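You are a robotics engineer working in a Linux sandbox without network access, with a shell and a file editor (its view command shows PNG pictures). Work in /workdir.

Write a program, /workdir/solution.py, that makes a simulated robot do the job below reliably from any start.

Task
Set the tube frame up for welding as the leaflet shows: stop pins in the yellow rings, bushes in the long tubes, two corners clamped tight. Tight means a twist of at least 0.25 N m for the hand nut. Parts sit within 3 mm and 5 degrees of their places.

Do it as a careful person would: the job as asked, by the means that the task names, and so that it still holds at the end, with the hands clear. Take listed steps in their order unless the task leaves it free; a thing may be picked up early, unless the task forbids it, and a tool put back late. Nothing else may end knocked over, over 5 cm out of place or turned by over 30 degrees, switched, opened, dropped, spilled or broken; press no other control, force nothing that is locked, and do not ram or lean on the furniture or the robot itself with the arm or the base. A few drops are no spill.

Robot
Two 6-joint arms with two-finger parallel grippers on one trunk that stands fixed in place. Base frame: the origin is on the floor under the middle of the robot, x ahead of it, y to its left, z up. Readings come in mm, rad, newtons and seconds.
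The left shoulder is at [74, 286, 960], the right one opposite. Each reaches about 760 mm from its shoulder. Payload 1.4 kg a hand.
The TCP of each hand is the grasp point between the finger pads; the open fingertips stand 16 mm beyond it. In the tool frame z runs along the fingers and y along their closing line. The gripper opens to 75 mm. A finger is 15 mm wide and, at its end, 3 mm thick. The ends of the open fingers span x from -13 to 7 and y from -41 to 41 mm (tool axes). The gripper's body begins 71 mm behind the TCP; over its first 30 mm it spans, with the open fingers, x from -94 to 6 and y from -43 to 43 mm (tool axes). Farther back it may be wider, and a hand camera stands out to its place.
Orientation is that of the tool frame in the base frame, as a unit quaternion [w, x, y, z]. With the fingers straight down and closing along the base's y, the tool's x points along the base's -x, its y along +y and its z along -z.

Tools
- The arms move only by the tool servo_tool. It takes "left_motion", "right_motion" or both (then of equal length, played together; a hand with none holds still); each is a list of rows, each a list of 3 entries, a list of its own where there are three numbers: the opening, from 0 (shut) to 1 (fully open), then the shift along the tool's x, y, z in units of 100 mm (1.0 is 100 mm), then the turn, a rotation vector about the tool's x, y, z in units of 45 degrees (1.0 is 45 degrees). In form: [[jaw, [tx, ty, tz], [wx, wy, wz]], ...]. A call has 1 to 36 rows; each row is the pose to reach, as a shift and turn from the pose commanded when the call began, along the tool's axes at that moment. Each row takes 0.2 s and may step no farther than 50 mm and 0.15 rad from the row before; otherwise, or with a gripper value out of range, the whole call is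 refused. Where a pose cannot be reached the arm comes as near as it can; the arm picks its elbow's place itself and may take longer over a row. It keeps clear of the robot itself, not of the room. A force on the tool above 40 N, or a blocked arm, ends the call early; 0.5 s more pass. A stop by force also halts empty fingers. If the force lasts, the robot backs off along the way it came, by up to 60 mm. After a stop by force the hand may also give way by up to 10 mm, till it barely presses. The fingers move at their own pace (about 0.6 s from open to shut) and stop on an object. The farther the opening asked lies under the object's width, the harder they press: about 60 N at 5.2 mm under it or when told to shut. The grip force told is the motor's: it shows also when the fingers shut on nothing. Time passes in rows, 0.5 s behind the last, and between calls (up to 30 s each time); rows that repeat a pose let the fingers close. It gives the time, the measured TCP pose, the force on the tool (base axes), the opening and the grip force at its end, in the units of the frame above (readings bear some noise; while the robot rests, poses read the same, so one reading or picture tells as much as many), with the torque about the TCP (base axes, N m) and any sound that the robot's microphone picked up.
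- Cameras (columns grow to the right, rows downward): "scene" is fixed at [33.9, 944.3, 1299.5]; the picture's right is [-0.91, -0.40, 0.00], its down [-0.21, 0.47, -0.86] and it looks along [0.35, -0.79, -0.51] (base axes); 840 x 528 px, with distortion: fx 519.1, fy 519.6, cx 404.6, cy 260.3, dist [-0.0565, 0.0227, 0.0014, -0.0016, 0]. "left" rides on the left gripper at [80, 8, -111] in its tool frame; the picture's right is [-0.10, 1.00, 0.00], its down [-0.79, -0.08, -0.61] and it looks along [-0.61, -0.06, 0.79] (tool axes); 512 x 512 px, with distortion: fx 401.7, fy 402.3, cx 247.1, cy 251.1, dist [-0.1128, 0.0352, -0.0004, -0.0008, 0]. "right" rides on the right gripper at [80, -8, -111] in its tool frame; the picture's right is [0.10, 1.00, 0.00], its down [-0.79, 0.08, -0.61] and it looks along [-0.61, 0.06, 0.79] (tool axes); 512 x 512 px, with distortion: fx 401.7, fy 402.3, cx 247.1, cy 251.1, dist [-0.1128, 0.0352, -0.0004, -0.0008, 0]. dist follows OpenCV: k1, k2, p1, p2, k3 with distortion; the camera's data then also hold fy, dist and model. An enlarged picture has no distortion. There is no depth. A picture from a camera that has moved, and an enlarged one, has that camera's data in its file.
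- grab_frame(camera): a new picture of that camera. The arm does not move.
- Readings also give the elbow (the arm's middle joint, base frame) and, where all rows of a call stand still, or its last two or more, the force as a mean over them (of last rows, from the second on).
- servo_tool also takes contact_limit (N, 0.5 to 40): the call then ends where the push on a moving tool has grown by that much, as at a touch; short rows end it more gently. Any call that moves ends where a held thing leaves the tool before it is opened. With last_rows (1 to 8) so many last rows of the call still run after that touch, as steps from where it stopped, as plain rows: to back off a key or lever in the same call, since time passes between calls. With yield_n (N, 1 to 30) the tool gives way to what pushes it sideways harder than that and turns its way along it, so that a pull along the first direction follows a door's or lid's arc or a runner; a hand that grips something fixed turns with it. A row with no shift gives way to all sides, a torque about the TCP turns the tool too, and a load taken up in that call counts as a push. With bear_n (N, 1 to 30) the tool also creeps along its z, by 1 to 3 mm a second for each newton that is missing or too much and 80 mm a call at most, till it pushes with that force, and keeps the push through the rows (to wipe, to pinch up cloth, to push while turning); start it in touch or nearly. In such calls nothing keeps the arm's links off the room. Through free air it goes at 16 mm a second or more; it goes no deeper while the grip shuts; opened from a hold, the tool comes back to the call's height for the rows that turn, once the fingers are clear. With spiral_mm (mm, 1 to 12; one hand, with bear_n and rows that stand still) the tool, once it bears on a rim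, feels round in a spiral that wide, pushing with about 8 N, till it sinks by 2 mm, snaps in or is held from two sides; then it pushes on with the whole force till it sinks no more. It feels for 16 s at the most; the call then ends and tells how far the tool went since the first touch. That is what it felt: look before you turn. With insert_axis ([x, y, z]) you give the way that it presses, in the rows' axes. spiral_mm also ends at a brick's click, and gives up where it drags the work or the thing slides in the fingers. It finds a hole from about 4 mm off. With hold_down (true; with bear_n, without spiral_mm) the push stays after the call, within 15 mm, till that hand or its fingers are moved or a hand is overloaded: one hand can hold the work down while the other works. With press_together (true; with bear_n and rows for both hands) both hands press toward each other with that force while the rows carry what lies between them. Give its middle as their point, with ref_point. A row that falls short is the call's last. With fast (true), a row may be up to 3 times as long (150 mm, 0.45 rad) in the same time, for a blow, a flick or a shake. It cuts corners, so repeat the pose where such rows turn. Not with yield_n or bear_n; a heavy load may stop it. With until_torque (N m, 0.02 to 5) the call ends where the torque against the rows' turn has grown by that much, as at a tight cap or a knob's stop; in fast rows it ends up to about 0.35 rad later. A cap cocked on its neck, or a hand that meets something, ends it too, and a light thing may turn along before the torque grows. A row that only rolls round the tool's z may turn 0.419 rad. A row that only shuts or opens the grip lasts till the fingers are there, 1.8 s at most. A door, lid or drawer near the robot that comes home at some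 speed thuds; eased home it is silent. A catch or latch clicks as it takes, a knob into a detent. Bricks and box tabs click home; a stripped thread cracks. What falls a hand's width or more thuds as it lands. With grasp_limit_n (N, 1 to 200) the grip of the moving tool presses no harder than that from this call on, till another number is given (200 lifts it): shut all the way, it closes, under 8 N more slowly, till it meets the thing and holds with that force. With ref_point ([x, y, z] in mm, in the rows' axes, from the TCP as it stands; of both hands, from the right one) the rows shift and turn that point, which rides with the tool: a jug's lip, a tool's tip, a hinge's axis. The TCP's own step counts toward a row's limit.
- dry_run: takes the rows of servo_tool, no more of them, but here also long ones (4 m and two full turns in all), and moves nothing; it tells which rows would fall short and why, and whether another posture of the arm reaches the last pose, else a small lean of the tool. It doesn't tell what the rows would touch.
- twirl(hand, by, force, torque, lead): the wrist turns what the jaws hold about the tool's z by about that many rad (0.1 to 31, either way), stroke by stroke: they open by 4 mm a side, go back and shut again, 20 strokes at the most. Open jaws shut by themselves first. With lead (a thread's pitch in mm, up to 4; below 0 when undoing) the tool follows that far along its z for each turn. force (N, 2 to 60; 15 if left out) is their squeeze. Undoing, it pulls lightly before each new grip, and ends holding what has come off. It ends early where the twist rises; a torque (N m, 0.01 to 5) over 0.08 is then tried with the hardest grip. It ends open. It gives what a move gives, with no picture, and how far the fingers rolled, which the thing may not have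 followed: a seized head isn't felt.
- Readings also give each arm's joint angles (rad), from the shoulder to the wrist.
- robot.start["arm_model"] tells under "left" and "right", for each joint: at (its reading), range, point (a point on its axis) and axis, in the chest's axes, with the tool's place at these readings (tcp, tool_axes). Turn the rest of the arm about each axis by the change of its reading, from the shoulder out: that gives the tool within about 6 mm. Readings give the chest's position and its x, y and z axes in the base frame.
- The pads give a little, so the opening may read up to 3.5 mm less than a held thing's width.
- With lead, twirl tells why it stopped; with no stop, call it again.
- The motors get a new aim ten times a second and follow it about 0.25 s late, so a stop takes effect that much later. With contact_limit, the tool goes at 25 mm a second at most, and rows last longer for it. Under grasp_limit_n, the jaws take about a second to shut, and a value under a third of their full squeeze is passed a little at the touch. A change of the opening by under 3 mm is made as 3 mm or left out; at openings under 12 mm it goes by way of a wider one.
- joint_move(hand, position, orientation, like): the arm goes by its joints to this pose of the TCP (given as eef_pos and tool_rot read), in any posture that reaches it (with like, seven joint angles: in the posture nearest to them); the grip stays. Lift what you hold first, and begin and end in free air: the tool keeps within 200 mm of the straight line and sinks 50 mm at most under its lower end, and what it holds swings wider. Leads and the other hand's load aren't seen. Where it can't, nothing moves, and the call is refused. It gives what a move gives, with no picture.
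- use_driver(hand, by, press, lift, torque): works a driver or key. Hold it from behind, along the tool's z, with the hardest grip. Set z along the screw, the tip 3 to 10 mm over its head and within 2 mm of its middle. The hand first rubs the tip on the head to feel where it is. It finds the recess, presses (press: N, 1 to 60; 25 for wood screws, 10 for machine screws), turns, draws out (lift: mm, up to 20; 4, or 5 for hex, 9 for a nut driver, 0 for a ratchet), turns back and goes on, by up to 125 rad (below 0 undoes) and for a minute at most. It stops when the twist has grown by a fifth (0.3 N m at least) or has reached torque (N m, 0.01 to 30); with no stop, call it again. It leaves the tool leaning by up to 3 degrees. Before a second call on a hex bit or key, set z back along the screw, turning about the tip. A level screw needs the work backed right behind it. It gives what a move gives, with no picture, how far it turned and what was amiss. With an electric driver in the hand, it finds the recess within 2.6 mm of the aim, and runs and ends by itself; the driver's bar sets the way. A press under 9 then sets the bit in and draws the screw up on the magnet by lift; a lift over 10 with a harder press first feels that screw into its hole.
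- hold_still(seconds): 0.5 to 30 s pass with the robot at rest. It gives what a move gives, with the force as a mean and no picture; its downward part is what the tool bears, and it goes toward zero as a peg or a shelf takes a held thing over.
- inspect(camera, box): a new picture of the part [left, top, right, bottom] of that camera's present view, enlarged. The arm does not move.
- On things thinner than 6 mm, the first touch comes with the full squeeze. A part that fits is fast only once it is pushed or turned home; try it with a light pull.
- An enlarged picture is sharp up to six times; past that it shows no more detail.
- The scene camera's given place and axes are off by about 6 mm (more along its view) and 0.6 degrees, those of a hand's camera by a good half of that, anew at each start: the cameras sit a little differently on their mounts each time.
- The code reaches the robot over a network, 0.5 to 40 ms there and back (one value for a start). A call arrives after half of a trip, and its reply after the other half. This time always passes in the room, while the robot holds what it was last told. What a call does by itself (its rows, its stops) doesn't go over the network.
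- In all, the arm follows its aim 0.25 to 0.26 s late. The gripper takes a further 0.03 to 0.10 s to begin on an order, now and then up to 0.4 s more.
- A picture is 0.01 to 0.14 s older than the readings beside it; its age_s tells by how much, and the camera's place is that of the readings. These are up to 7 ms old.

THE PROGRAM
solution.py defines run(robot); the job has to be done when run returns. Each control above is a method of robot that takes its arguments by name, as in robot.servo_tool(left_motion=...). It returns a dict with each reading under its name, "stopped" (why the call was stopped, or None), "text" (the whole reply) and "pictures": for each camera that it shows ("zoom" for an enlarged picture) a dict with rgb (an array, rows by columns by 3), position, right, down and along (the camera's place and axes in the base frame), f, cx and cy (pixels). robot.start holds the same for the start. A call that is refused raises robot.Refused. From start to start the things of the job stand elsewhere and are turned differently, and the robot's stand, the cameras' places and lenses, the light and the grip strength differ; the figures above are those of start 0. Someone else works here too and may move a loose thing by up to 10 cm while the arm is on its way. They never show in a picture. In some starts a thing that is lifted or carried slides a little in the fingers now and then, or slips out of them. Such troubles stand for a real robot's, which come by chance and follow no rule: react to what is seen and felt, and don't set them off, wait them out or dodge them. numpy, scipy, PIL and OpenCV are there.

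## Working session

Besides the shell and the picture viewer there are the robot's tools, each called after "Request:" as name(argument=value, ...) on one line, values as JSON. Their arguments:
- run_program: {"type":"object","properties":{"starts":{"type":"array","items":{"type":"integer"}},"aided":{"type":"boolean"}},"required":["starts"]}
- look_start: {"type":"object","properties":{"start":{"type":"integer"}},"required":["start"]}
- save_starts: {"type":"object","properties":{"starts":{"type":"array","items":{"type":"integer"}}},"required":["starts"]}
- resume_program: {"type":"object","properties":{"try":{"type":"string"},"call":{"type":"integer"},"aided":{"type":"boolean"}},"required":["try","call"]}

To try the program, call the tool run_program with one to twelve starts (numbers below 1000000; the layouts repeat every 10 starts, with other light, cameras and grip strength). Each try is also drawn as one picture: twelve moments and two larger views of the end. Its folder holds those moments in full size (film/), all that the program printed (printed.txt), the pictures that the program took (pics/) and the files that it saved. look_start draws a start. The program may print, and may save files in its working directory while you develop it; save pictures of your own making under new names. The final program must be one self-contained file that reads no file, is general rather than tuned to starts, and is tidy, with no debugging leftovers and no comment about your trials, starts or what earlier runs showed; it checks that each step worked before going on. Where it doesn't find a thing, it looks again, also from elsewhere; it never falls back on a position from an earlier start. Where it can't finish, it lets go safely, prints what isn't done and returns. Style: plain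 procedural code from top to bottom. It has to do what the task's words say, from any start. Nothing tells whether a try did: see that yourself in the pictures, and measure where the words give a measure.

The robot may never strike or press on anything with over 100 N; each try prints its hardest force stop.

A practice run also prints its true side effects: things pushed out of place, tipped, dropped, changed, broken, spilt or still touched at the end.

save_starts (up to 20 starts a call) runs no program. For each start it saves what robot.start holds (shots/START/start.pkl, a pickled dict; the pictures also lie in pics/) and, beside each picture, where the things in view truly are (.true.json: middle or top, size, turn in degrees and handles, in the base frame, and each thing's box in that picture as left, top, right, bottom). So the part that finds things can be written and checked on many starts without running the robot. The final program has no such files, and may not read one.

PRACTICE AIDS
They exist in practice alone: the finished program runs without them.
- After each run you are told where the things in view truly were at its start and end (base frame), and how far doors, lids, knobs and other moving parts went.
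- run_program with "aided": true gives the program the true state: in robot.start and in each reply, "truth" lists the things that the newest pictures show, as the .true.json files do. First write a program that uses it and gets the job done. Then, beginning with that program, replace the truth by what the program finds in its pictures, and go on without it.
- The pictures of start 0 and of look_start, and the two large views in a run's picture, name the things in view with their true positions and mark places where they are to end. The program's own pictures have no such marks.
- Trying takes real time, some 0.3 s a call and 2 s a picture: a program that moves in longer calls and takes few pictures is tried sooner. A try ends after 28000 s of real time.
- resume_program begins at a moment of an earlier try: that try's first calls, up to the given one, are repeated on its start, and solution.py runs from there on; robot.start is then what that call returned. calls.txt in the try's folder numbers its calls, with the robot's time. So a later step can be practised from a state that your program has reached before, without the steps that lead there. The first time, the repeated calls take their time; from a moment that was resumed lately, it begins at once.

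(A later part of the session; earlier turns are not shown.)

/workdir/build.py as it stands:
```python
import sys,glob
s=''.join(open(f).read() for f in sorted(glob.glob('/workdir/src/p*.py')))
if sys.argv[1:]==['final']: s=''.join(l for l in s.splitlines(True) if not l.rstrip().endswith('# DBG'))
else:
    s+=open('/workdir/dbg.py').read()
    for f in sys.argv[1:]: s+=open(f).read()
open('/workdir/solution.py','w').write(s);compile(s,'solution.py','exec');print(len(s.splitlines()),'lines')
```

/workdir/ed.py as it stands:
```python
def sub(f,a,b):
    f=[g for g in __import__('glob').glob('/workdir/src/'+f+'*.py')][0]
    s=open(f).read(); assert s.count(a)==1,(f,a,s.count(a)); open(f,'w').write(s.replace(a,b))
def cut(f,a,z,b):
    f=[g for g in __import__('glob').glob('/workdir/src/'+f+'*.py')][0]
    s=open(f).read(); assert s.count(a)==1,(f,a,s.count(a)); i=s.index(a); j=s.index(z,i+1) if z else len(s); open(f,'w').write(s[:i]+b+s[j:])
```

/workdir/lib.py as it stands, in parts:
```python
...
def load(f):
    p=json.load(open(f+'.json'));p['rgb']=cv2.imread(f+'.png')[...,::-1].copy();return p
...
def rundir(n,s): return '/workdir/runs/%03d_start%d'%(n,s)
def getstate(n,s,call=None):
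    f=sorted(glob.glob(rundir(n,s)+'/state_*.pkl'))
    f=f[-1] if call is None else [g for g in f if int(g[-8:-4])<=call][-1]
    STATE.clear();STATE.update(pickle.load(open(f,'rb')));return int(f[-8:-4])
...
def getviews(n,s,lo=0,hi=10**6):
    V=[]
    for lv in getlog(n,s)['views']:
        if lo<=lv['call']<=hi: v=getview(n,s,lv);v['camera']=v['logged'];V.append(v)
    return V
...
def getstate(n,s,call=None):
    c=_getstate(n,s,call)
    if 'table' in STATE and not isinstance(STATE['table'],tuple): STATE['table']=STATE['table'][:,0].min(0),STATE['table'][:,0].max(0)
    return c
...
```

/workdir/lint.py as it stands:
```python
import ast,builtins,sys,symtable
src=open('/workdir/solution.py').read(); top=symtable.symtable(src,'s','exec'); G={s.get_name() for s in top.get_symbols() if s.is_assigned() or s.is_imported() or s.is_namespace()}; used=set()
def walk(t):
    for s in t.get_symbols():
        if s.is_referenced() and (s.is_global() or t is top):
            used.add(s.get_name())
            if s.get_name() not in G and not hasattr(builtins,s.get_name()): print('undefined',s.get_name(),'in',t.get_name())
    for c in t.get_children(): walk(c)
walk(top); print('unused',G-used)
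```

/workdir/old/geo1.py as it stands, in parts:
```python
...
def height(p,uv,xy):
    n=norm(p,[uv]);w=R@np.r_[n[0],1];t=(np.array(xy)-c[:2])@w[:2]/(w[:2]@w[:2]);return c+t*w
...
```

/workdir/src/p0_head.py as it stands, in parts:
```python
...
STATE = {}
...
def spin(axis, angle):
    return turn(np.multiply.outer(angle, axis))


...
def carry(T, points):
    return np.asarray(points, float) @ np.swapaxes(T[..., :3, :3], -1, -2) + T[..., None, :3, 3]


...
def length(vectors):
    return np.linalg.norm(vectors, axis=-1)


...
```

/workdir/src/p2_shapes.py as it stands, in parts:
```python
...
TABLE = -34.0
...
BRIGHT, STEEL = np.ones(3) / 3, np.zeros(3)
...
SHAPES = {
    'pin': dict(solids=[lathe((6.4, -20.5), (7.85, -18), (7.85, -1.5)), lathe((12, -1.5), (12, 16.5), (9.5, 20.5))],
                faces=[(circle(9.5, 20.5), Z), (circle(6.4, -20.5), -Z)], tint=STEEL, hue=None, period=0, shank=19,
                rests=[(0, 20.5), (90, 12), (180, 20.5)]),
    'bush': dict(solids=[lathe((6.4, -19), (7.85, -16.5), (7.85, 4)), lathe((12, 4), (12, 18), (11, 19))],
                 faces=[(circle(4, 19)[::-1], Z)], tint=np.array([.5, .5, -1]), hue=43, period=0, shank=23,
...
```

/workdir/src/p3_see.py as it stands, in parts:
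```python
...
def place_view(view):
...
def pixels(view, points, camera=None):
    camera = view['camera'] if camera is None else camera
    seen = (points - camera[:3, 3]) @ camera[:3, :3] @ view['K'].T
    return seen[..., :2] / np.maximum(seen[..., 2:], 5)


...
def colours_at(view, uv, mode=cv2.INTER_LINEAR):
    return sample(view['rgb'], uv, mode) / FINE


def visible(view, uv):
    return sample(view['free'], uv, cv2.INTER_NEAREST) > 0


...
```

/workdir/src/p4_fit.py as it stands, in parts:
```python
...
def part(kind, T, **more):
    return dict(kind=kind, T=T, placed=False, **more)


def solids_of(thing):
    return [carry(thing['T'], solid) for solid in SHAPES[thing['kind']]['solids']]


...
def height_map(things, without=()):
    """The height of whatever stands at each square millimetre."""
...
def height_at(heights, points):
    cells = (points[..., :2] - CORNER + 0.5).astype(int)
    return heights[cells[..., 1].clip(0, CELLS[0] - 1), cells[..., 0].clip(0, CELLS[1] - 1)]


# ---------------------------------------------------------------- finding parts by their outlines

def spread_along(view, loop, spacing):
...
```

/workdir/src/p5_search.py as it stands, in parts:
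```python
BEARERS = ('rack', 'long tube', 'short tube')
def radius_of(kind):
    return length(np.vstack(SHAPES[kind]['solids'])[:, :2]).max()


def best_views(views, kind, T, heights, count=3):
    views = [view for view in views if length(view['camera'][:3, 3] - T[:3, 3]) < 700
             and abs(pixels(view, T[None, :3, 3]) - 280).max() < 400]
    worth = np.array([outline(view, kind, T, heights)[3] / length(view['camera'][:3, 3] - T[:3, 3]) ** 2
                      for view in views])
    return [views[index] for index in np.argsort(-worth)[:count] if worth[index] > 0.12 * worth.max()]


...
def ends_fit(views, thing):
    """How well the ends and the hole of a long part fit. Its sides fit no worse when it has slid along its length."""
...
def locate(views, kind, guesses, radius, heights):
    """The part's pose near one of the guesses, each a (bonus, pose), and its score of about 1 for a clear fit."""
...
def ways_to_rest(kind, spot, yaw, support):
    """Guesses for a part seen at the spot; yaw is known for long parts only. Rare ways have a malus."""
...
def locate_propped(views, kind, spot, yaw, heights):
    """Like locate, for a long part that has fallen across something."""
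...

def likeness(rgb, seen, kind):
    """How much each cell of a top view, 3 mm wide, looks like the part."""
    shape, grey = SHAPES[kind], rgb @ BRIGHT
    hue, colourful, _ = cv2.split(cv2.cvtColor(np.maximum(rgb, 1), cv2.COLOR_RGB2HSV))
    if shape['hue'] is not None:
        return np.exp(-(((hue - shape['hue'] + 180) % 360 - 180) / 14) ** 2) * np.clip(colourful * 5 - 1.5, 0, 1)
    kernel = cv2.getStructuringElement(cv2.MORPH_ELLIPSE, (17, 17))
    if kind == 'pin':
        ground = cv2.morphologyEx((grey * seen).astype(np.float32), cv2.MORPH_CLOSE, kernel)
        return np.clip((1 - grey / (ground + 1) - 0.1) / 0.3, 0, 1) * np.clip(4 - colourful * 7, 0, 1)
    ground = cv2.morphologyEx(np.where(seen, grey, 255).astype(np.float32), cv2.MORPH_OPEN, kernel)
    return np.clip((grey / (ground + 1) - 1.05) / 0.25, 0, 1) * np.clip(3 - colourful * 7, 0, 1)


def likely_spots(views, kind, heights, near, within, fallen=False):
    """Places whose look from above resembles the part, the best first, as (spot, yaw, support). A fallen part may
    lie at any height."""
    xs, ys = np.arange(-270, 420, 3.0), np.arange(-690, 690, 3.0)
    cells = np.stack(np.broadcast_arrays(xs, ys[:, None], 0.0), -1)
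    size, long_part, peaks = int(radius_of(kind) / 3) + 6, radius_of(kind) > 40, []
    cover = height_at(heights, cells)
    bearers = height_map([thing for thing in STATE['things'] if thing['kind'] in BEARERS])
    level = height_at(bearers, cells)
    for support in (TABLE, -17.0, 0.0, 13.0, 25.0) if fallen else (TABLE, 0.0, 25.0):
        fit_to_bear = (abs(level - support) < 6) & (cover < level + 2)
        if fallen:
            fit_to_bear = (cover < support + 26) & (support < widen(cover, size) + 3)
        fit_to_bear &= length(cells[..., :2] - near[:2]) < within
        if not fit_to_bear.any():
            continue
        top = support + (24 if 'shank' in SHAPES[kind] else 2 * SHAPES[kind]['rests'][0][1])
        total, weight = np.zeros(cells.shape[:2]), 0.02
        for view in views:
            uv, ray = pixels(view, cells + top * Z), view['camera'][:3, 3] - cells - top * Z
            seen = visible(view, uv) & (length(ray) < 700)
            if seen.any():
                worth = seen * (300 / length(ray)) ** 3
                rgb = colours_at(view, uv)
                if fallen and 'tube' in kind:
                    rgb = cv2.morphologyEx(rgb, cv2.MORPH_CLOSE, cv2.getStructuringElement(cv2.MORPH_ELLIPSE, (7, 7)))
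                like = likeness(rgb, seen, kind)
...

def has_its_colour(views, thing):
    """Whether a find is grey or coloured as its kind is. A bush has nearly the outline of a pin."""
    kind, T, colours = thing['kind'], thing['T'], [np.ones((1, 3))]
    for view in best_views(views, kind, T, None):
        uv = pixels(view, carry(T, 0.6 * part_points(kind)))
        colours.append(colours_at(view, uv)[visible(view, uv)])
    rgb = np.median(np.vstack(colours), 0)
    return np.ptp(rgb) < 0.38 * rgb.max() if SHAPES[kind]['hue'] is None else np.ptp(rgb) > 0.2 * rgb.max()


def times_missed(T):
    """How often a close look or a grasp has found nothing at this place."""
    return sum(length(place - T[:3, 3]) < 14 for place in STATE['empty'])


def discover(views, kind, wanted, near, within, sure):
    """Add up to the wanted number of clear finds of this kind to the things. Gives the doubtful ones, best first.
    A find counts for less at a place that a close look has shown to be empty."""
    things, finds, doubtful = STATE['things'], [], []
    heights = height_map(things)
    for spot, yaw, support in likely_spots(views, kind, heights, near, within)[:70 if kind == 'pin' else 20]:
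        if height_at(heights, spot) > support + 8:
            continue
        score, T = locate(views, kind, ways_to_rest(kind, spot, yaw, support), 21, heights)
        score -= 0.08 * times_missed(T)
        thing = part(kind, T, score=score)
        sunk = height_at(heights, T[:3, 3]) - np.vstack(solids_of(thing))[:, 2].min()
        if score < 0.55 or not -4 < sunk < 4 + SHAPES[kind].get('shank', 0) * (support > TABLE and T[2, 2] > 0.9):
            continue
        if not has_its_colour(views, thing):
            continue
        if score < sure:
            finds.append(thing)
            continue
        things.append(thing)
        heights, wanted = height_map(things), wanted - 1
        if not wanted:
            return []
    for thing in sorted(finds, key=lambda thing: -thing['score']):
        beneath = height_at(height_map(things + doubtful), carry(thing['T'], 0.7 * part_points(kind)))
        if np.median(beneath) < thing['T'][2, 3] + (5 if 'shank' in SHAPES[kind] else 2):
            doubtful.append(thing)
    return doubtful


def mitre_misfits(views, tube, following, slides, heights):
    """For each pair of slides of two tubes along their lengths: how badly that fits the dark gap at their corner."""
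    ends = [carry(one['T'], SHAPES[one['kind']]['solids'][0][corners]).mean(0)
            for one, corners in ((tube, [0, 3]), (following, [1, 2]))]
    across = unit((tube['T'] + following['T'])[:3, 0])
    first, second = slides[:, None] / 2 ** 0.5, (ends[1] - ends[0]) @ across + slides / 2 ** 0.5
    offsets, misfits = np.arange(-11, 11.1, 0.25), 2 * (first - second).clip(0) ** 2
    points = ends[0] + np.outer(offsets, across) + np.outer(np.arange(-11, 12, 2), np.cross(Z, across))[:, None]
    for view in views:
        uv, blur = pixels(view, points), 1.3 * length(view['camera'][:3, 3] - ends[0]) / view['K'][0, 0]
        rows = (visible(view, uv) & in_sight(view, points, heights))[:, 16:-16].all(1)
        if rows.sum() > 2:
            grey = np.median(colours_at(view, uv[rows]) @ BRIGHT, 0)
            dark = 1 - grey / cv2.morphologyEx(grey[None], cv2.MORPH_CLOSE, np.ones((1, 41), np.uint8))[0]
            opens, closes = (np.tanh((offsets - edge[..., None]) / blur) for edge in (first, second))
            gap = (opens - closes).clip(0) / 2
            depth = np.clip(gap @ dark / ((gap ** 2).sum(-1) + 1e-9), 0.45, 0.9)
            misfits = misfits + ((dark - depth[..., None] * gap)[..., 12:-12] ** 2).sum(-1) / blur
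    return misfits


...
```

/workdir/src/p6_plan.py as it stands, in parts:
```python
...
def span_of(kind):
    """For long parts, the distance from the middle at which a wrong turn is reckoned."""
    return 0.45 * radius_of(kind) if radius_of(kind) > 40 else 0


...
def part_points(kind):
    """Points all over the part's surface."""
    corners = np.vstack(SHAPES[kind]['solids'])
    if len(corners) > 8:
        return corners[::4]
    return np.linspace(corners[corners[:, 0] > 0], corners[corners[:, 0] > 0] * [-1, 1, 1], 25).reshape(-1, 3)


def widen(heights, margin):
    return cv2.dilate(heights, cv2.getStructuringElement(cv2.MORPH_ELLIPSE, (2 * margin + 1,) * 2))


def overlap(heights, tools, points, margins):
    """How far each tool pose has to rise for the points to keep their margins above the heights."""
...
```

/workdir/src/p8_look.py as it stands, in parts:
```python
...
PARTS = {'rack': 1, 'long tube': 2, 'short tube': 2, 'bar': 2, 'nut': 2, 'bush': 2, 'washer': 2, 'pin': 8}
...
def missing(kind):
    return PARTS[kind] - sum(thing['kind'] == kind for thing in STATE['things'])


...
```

```bash
cd /workdir; python3 - <<'E'
from ed import *
cut('p5','def likeness(','def has_its_colour(','''def likeness(rgb, seen, kind):
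    """How much each cell of a top view, 3 mm wide, looks like the part."""
    shape, grey = SHAPES[kind], rgb @ BRIGHT
    hue, colourful, _ = cv2.split(cv2.cvtColor(np.maximum(rgb, 1), cv2.COLOR_RGB2HSV))
    if shape['hue'] is not None:
        return np.exp(-(((hue - shape['hue'] + 180) % 360 - 180) / 14) ** 2) * np.clip(colourful * 5 - 1.5, 0, 1)
    if kind == 'pin':
        ground = cv2.morphologyEx((grey * seen).astype(np.float32), cv2.MORPH_CLOSE, disc(8))
        return np.clip((1 - grey / (ground + 1) - 0.1) / 0.3, 0, 1) * np.clip(4 - colourful * 7, 0, 1)
    ground = cv2.morphologyEx(np.where(seen, grey, 255).astype(np.float32), cv2.MORPH_OPEN, disc(8))
    return np.clip((grey / (ground + 1) - 1.05) / 0.25, 0, 1) * np.clip(3 - colourful * 7, 0, 1)


def top_view(views, kind, cells, bearers=None):
    """The likeness of each cell, over all the views. Given the heights of the bearers, the tubes among them and the
    plate's holes are blotted out, since they make a tube that lies across them hard to tell."""
    total, weight = np.zeros(cells.shape[:2]), 0.02
    for view in views:
        uv, ray = pixels(view, cells), view['camera'][:3, 3] - cells
        seen = visible(view, uv) & (length(ray) < 700)
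        if seen.any():
            worth, rgb, clear = seen * (300 / length(ray)) ** 3, colours_at(view, uv), True
            if bearers is not None:
                rgb = cv2.morphologyEx(rgb, cv2.MORPH_CLOSE, disc(3))
                clear = height_at(bearers, cells + ray * (25 - cells[..., 2:]) / ray[..., 2:]) < 20
            total, weight = total + worth * clear * likeness(rgb, seen, kind), weight + worth
    return (total / weight).astype(np.float32)


def stencil(kind, yaw):
    """A filter for top views that answers to the part's shape against a ground unlike it."""
    size = int(radius_of(kind) / 3) + 6
    inside = np.zeros((2 * size + 1,) * 2, np.float32)
    corners = carry(spin(Z, yaw), np.vstack(SHAPES[kind]['solids']))[:, :2] / 3 + size
    cv2.fillConvexPoly(inside, cv2.convexHull(np.round(corners).astype(np.int32)), 1)
    rim = cv2.dilate(inside, np.ones((9, 9))) - cv2.dilate(inside, np.ones((3, 3)))
    weights = inside / inside.sum() - 0.7 * rim / rim.sum()
    if kind == 'washer':
        weights[size - 1:size + 2, size - 1:size + 2] -= 0.5 / 9
    return weights


def likely_spots(views, kind, near, within, fallen=False):
    """Places whose look from above resembles the part, the best first, as (spot, yaw, support). A fallen part may
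    lie at any height."""
    xs, ys = np.arange(-270, 420, 3.0), np.arange(-690, 690, 3.0)
    cells = np.stack(np.broadcast_arrays(xs, ys[:, None], 0.0), -1)
    bearers = height_map([thing for thing in STATE['things'] if thing['kind'] in BEARERS])
    level, cover, peaks = height_at(bearers, cells), height_at(height_map(STATE['things']), cells), []
    yaws = np.arange(0, np.pi, 5 / radius_of(kind)) if span_of(kind) else np.zeros(1)
    for support in (TABLE, -17.0, 0.0, 13.0, 25.0) if fallen else (TABLE, 0.0, 25.0):
        if fallen:
            level = np.full(cover.shape, support)
            borne = (cover < support + 26) & (support < widen(cover, int(radius_of(kind) / 3) + 6) + 3)
        else:
            borne = (abs(level - support) < 6) & (cover < level + 2)
        borne &= length(cells[..., :2] - near[:2]) < within
        if not borne.any():
            continue
        top = support + (24 if 'shank' in SHAPES[kind] else 2 * SHAPES[kind]['rests'][0][1])
        picture = top_view(views, kind, cells + top * Z, bearers if fallen and 'tube' in kind else None)
        answers = np.array([cv2.filter2D(picture, -1, stencil(kind, yaw)) for yaw in yaws])
        answer = answers.max(0) * borne
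        answer[(cells[..., 0] < -215) | (abs(cells[..., 1]) > 620)] *= 0.4
        for _ in range(80):
            row, column = at = np.unravel_index(answer.argmax(), answer.shape)
            if answer[at] < 0.1:
                break
            peaks.append((answer[at], cells[at], yaws[answers[:, row, column].argmax()], level[at]))
            answer[max(0, row - 6):row + 7, max(0, column - 6):column + 7] = 0
    return [peak[1:] for peak in sorted(peaks, key=lambda peak: -peak[0])]


def resting_finds(views, kind, near, within):
    """Fits of the part, one by one, at the likely spots where it would rest flat on the table or on a bearer."""
    for spot, yaw, support in likely_spots(views, kind, near, within)[:70 if kind == 'pin' else 20]:
        heights = height_map(STATE['things'])
        if height_at(heights, spot) <= support + 8:
            score, T = locate(views, kind, ways_to_rest(kind, spot, yaw, support), 21, heights)
            thing = part(kind, T, score=score)
            sunk = height_at(heights, T[:3, 3]) - np.vstack(solids_of(thing))[:, 2].min()
            if -4 < sunk < 4 + SHAPES[kind].get('shank', 0) * (support > TABLE and T[2, 2] > 0.9):
                yield thing


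def fallen_finds(views, kind, near, within):
    """Fits of a long part that may have fallen across others, the best first. As the edges of those can pass for
    its sides, its ends have to fit too."""
    heights, ranked = height_map(STATE['things']), []
    finds = [(0.05, thing) for thing in resting_finds(views, kind, near, within)]
    for spot, yaw, _ in likely_spots(views, kind, near, within, True)[:12]:
        score, T = locate_propped(views, kind, spot, yaw, heights)
        finds.append((0, part(kind, T, score=score)))
    for bonus, thing in finds:
        ends = ends_fit(best_views(views, kind, thing['T'], heights, 5), thing)
        ranked.append((bonus + thing['score'] + 0.4 * ends, dict(thing, score=min(thing['score'], 0.35 + 0.6 * ends))))
    return [thing for _, thing in sorted(ranked, key=lambda one: -one[0])]


''')
cut('p5','def discover(','def mitre_misfits(','''def has_room(thing, others):
    """Whether a find lies clear of the other things, rather than being one of them over again."""
    beneath = height_at(height_map(others), carry(thing['T'], 0.7 * part_points(thing['kind'])))
    return np.median(beneath) < thing['T'][2, 3] + (5 if 'shank' in SHAPES[thing['kind']] else 2)


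def discover(views, kind, wanted, near, within, sure):
    """Add up to the wanted number of clear finds of this kind to the things. Gives the doubtful ones, best first.
    A find counts for less at a place that has proved empty."""
    things, unsure, doubtful = STATE['things'], [], []
    finds = fallen_finds if span_of(kind) and 'table' in STATE else resting_finds
    for thing in finds(views, kind, near, within):
        thing['score'] -= 0.08 * times_missed(thing['T'])
        if thing['score'] < 0.55 or not has_its_colour(views, thing) or not has_room(thing, things):
            continue
        if thing['score'] < sure:
            unsure.append(thing)
            continue
        things.append(thing)
        wanted -= 1
        if not wanted:
            return []
    for thing in sorted(unsure, key=lambda thing: -thing['score']):
        if has_room(thing, things + doubtful):
            doubtful.append(thing)
    return doubtful


''')
sub('p6','''def widen(heights, margin):
    return cv2.dilate(heights, cv2.getStructuringElement(cv2.MORPH_ELLIPSE, (2 * margin + 1,) * 2))


''','')
sub('p4','''# ---------------------------------------------------------------- finding parts by their outlines
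''','''def disc(radius):
    return cv2.getStructuringElement(cv2.MORPH_ELLIPSE, (2 * radius + 1,) * 2)


def widen(heights, margin):
    return cv2.dilate(heights, disc(margin))


# ---------------------------------------------------------------- finding parts by their outlines
''')
E
grep -n "likely_spots\|getStructuringElement" src/*.py
cat > t93.py <<'E'
# stock-taking regression on logged views
from lib import *
for n,s in [(24,s) for s in range(70,80)]+[(25,s) for s in range(30,40)]:
    if s%2!=int(sys.argv[1]): continue
    f=sorted(glob.glob(rundir(n,s)+'/state_*.pkl'))[0];c=getstate(n,s,int(f[-8:-4]))
    V=getviews(n,s,0,c);old=STATE['things'];STATE['things']=[t for t in old if t['kind']=='leaflet'];del STATE['table'];t0=time.time()
    for k in PARTS:
        dd=discover(V,k,missing(k),np.zeros(3),np.inf,0.78)
    lost=[(t['kind'],round(t['score'],2)) for t in old if not any(o['kind']==t['kind'] and length(o['T'][:3,3]-t['T'][:3,3])<5 for o in STATE['things'])]
    print(s,len(V),len(STATE['things']),lost,'%.0fs'%(time.time()-t0))
E
cat > t94.py <<'E'
from lib import *
import collections;C=collections.Counter()
D=pickle.load(open('/tmp/drops.pkl','rb'))[int(sys.argv[1])::2]
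for n,d in enumerate(D):
    tr=d['tr'];k=d['kind']
    if d['cls']=='flat' and n%2 or length((tr['p']-d['tool'])[:2])>170: continue
    STATE.clear();STATE.update(d['S']);STATE['things']=list(STATE['things']);STATE['empty']=[];V=getviews(25,d['s'],d['c'],d['end'])[:3];m=len(STATE['things'])
    dd=discover(V,k,1+d['clutter'],d['tool'],150,0.8);F=STATE['things'][m:]
    def err(T):
        tl=min(tr['tilt'],180-tr['tilt']);return length(T[:3,3]-tr['p']),abs(np.degrees(np.arccos(min(1,abs(T[2,2]))))-tl)
    good=lambda t:err(t['T'])[0]<5 and err(t['T'])[1]<8
    r='sure' if any(map(good,F)) else 'doubt' if any(map(good,dd[:2])) and len(F)<=d['clutter'] else 'WRONG' if len(F)>d['clutter'] else 'none'
    C[d['cls'],r]+=1
    if r!='sure': print(d['s'],d['c'],k,d['cls'],d['clutter'],r,['%.2f (%.0f %.0f)'%(t['score'],*err(t['T'])) for t in F+dd[:2]])
    elif d['cls']=='flat' and err([t for t in F if good(t)][0]['T'])[1]>.1: print(d['s'],d['c'],k,'flat found tilted',err([t for t in F if good(t)][0]['T']))
print(sorted(C.items()))
E
export OMP_NUM_THREADS=1; time (python3 t93.py 0 & python3 t93.py 1; wait)
```

```text
src/p4_fit.py:38:    return cv2.getStructuringElement(cv2.MORPH_ELLIPSE, (2 * radius + 1,) * 2)
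src/p5_search.py:164:def likely_spots(views, kind, near, within, fallen=False):
src/p5_search.py:197:    for spot, yaw, support in likely_spots(views, kind, near, within)[:70 if kind == 'pin' else 20]:
src/p5_search.py:212:    for spot, yaw, _ in likely_spots(views, kind, near, within, True)[:12]:
70 36 21 [('long tube', np.float64(0.97))] 19s
72 40 21 [('nut', np.float64(0.97)), ('pin', np.float64(0.91))] 30s
74 36 21 [('pin', np.float64(0.94))] 29s
76 40 19 [('pin', np.float64(0.89)), ('pin', np.float64(0.9)), ('pin', np.float64(0.81))] 25s
78 36 21 [('nut', np.float64(0.97)), ('washer', np.float64(0.91)), ('pin', np.float64(0.88))] 27s
30 36 21 [('short tube', np.float64(0.95))] 17s
32 36 17 [('long tube', np.float64(0.89)), ('nut', np.float64(0.97)), ('nut', np.float64(0.97)), ('washer', np.float64(0.88)), ('pin', np.float64(0.81))] 41s
34 36 18 [('bush', np.float64(0.97)), ('pin', np.float64(0.87)), ('pin', np.float64(0.98)), ('pin', np.float64(0.88)), ('pin', np.float64(0.9))] 26s
36 36 21 [('pin', np.float64(0.88))] 23s
38 40 19 [('bush', np.float64(0.97)), ('washer', np.float64(0.88)), ('pin', np.float64(0.91))] 30s
71 48 18 [('long tube', np.float64(0.93)), ('bush', np.float64(0.95)), ('washer', np.float64(0.99)), ('pin', np.float64(0.93))] 41s
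73 42 19 [('nut', np.float64(0.97)), ('washer', np.float64(0.99)), ('pin', np.float64(0.82))] 38s
75 36 19 [('bar', np.float64(0.96)), ('nut', np.float64(0.97)), ('bush', np.float64(0.92))] 24s
77 36 21 [('long tube', np.float64(0.94)), ('pin', np.float64(0.82))] 25s
79 36 19 [('bar', np.float64(0.95)), ('nut', np.float64(0.97)), ('bush', np.float64(0.94)), ('pin', np.float64(0.81))] 29s
31 38 21 [('long tube', np.float64(1.02)), ('long tube', np.float64(0.93))] 26s
33 38 18 [('bar', np.float64(0.97)), ('nut', np.float64(0.97)), ('bush', np.float64(0.97)), ('pin', np.float64(0.82))] 36s
35 40 19 [('long tube', np.float64(0.96)), ('bar', np.float64(0.95)), ('nut', np.float64(0.97))] 31s
37 36 16 [('long tube', np.float64(0.97)), ('bar', np.float64(0.83)), ('bush', np.float64(0.97)), ('washer', np.float64(0.87)), ('washer', np.float64(0.83)), ('pin', np.float64(0.9))] 32s
39 36 18 [('long tube', np.float64(0.94)), ('short tube', np.float64(1.04)), ('bar', np.float64(0.97)), ('nut', np.float64(0.97)), ('bush', np.float64(0.94)), ('pin', np.float64(0.81))] 32s
real	5m20.498s
user	9m49.913s
sys	0m1.943s
```

```bash
cd /workdir; export OMP_NUM_THREADS=1; time (python3 t94.py 0 & python3 t94.py 1; wait)
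```

```text
31 552 short tube flat found tilted (np.float64(0.6094628252769638), np.float64(0.23067035738706965))
31 1244 bar TILT 2 doubt ['0.63 (2 1)']
33 981 short tube flat 1 doubt ['0.73 (1 1)']
35 566 short tube flat 0 WRONG ['0.93 (4 12)']
37 673 short tube flat found tilted (np.float64(3.629960305479741), np.float64(0.6847525034687898))
38 807 short tube TILT 1 doubt ['0.98 (252 1)', '0.78 (1 0)']
[(('TILT', 'doubt'), 2), (('TILT', 'sure'), 8), (('flat', 'WRONG'), 1), (('flat', 'doubt'), 1), (('flat', 'sure'), 12), (('side', 'sure'), 5)]
32 707 long tube side 0 doubt ['0.73 (2 1)']
34 345 long tube side 0 WRONG ['0.95 (26 0)']
34 1415 bar TILT 0 none ['0.60 (119 65)']
35 702 short tube TILT 2 none ['0.85 (15 1)']
35 1098 bar TILT 1 doubt ['0.72 (1 1)', '0.58 (123 73)']
[(('TILT', 'doubt'), 1), (('TILT', 'none'), 2), (('TILT', 'sure'), 9), (('flat', 'sure'), 11), (('side', 'WRONG'), 1), (('side', 'doubt'), 1), (('side', 'sure'), 6)]
real	4m51.747s
user	9m30.018s
sys	0m3.571s
```

```bash
cd /workdir; cat > t93.py <<'E'
# stock-taking regression on logged views
from lib import *
import lib
if sys.argv[1]=='old': exec(open('old/src_024/p5_search.py').read(),lib.__dict__)
for n,s in [(24,s) for s in range(70,80)]+[(25,s) for s in (32,34,37)]:
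    f=sorted(glob.glob(rundir(n,s)+'/state_*.pkl'))[0];c=getstate(n,s,int(f[-8:-4]))
    V=getviews(n,s,0,c)
    for v in V[:20]: place_view(v)
    old=STATE['things'];STATE['things']=[t for t in old if t['kind']=='leaflet'];del STATE['table'];t0=time.time()
    for k in PARTS:
        dd=lib.discover(V,k,missing(k),np.zeros(3),np.inf,0.78)
    lost=[(t['kind'],round(float(t['score']),2)) for t in old if not any(o['kind']==t['kind'] and length(o['T'][:3,3]-t['T'][:3,3])<5 for o in STATE['things'])]
    print(sys.argv[1],s,len(V),len(STATE['things']),lost,'%.0fs'%(time.time()-t0))
E
export OMP_NUM_THREADS=1; time (python3 t93.py old > /tmp/a0.txt & python3 t93.py new > /tmp/a1.txt; wait); cat /tmp/a0.txt /tmp/a1.txt | sort -k2,2n
```

```text
new 32 36 22 [] 14s
old 32 36 22 [] 14s
new 34 36 22 [] 14s
old 34 36 22 [] 14s
new 37 36 22 [] 14s
old 37 36 22 [] 14s
new 70 36 22 [] 16s
old 70 36 22 [] 17s
new 71 48 22 [] 22s
old 71 48 22 [] 22s
new 72 40 22 [] 17s
old 72 40 22 [] 18s
new 73 42 22 [] 18s
old 73 42 22 [] 18s
new 74 36 22 [] 14s
old 74 36 22 [] 15s
new 75 36 22 [] 14s
old 75 36 22 [] 14s
new 76 40 22 [] 16s
old 76 40 22 [] 17s
new 77 36 22 [] 15s
old 77 36 22 [] 14s
new 78 36 22 [] 13s
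old 78 36 22 [] 13s
new 79 36 22 [] 14s
old 79 36 22 [] 14s
real	3m34.486s
user	7m1.575s
sys	0m1.636s
```

```bash
cd /workdir; python3 build.py final; python3 lint.py; awk 'length>120{print FILENAME": "FNR": "length}' solution.py; python3 build.py; rm -rf old/src_026; cp -r src old/src_026; ls STOP 2>/dev/null; df -h /workdir | tail -1
```

```text
2332 lines
unused {'_', 'run'}
2418 lines
/dev/vda        252G  8.7G   73G  11% /
```

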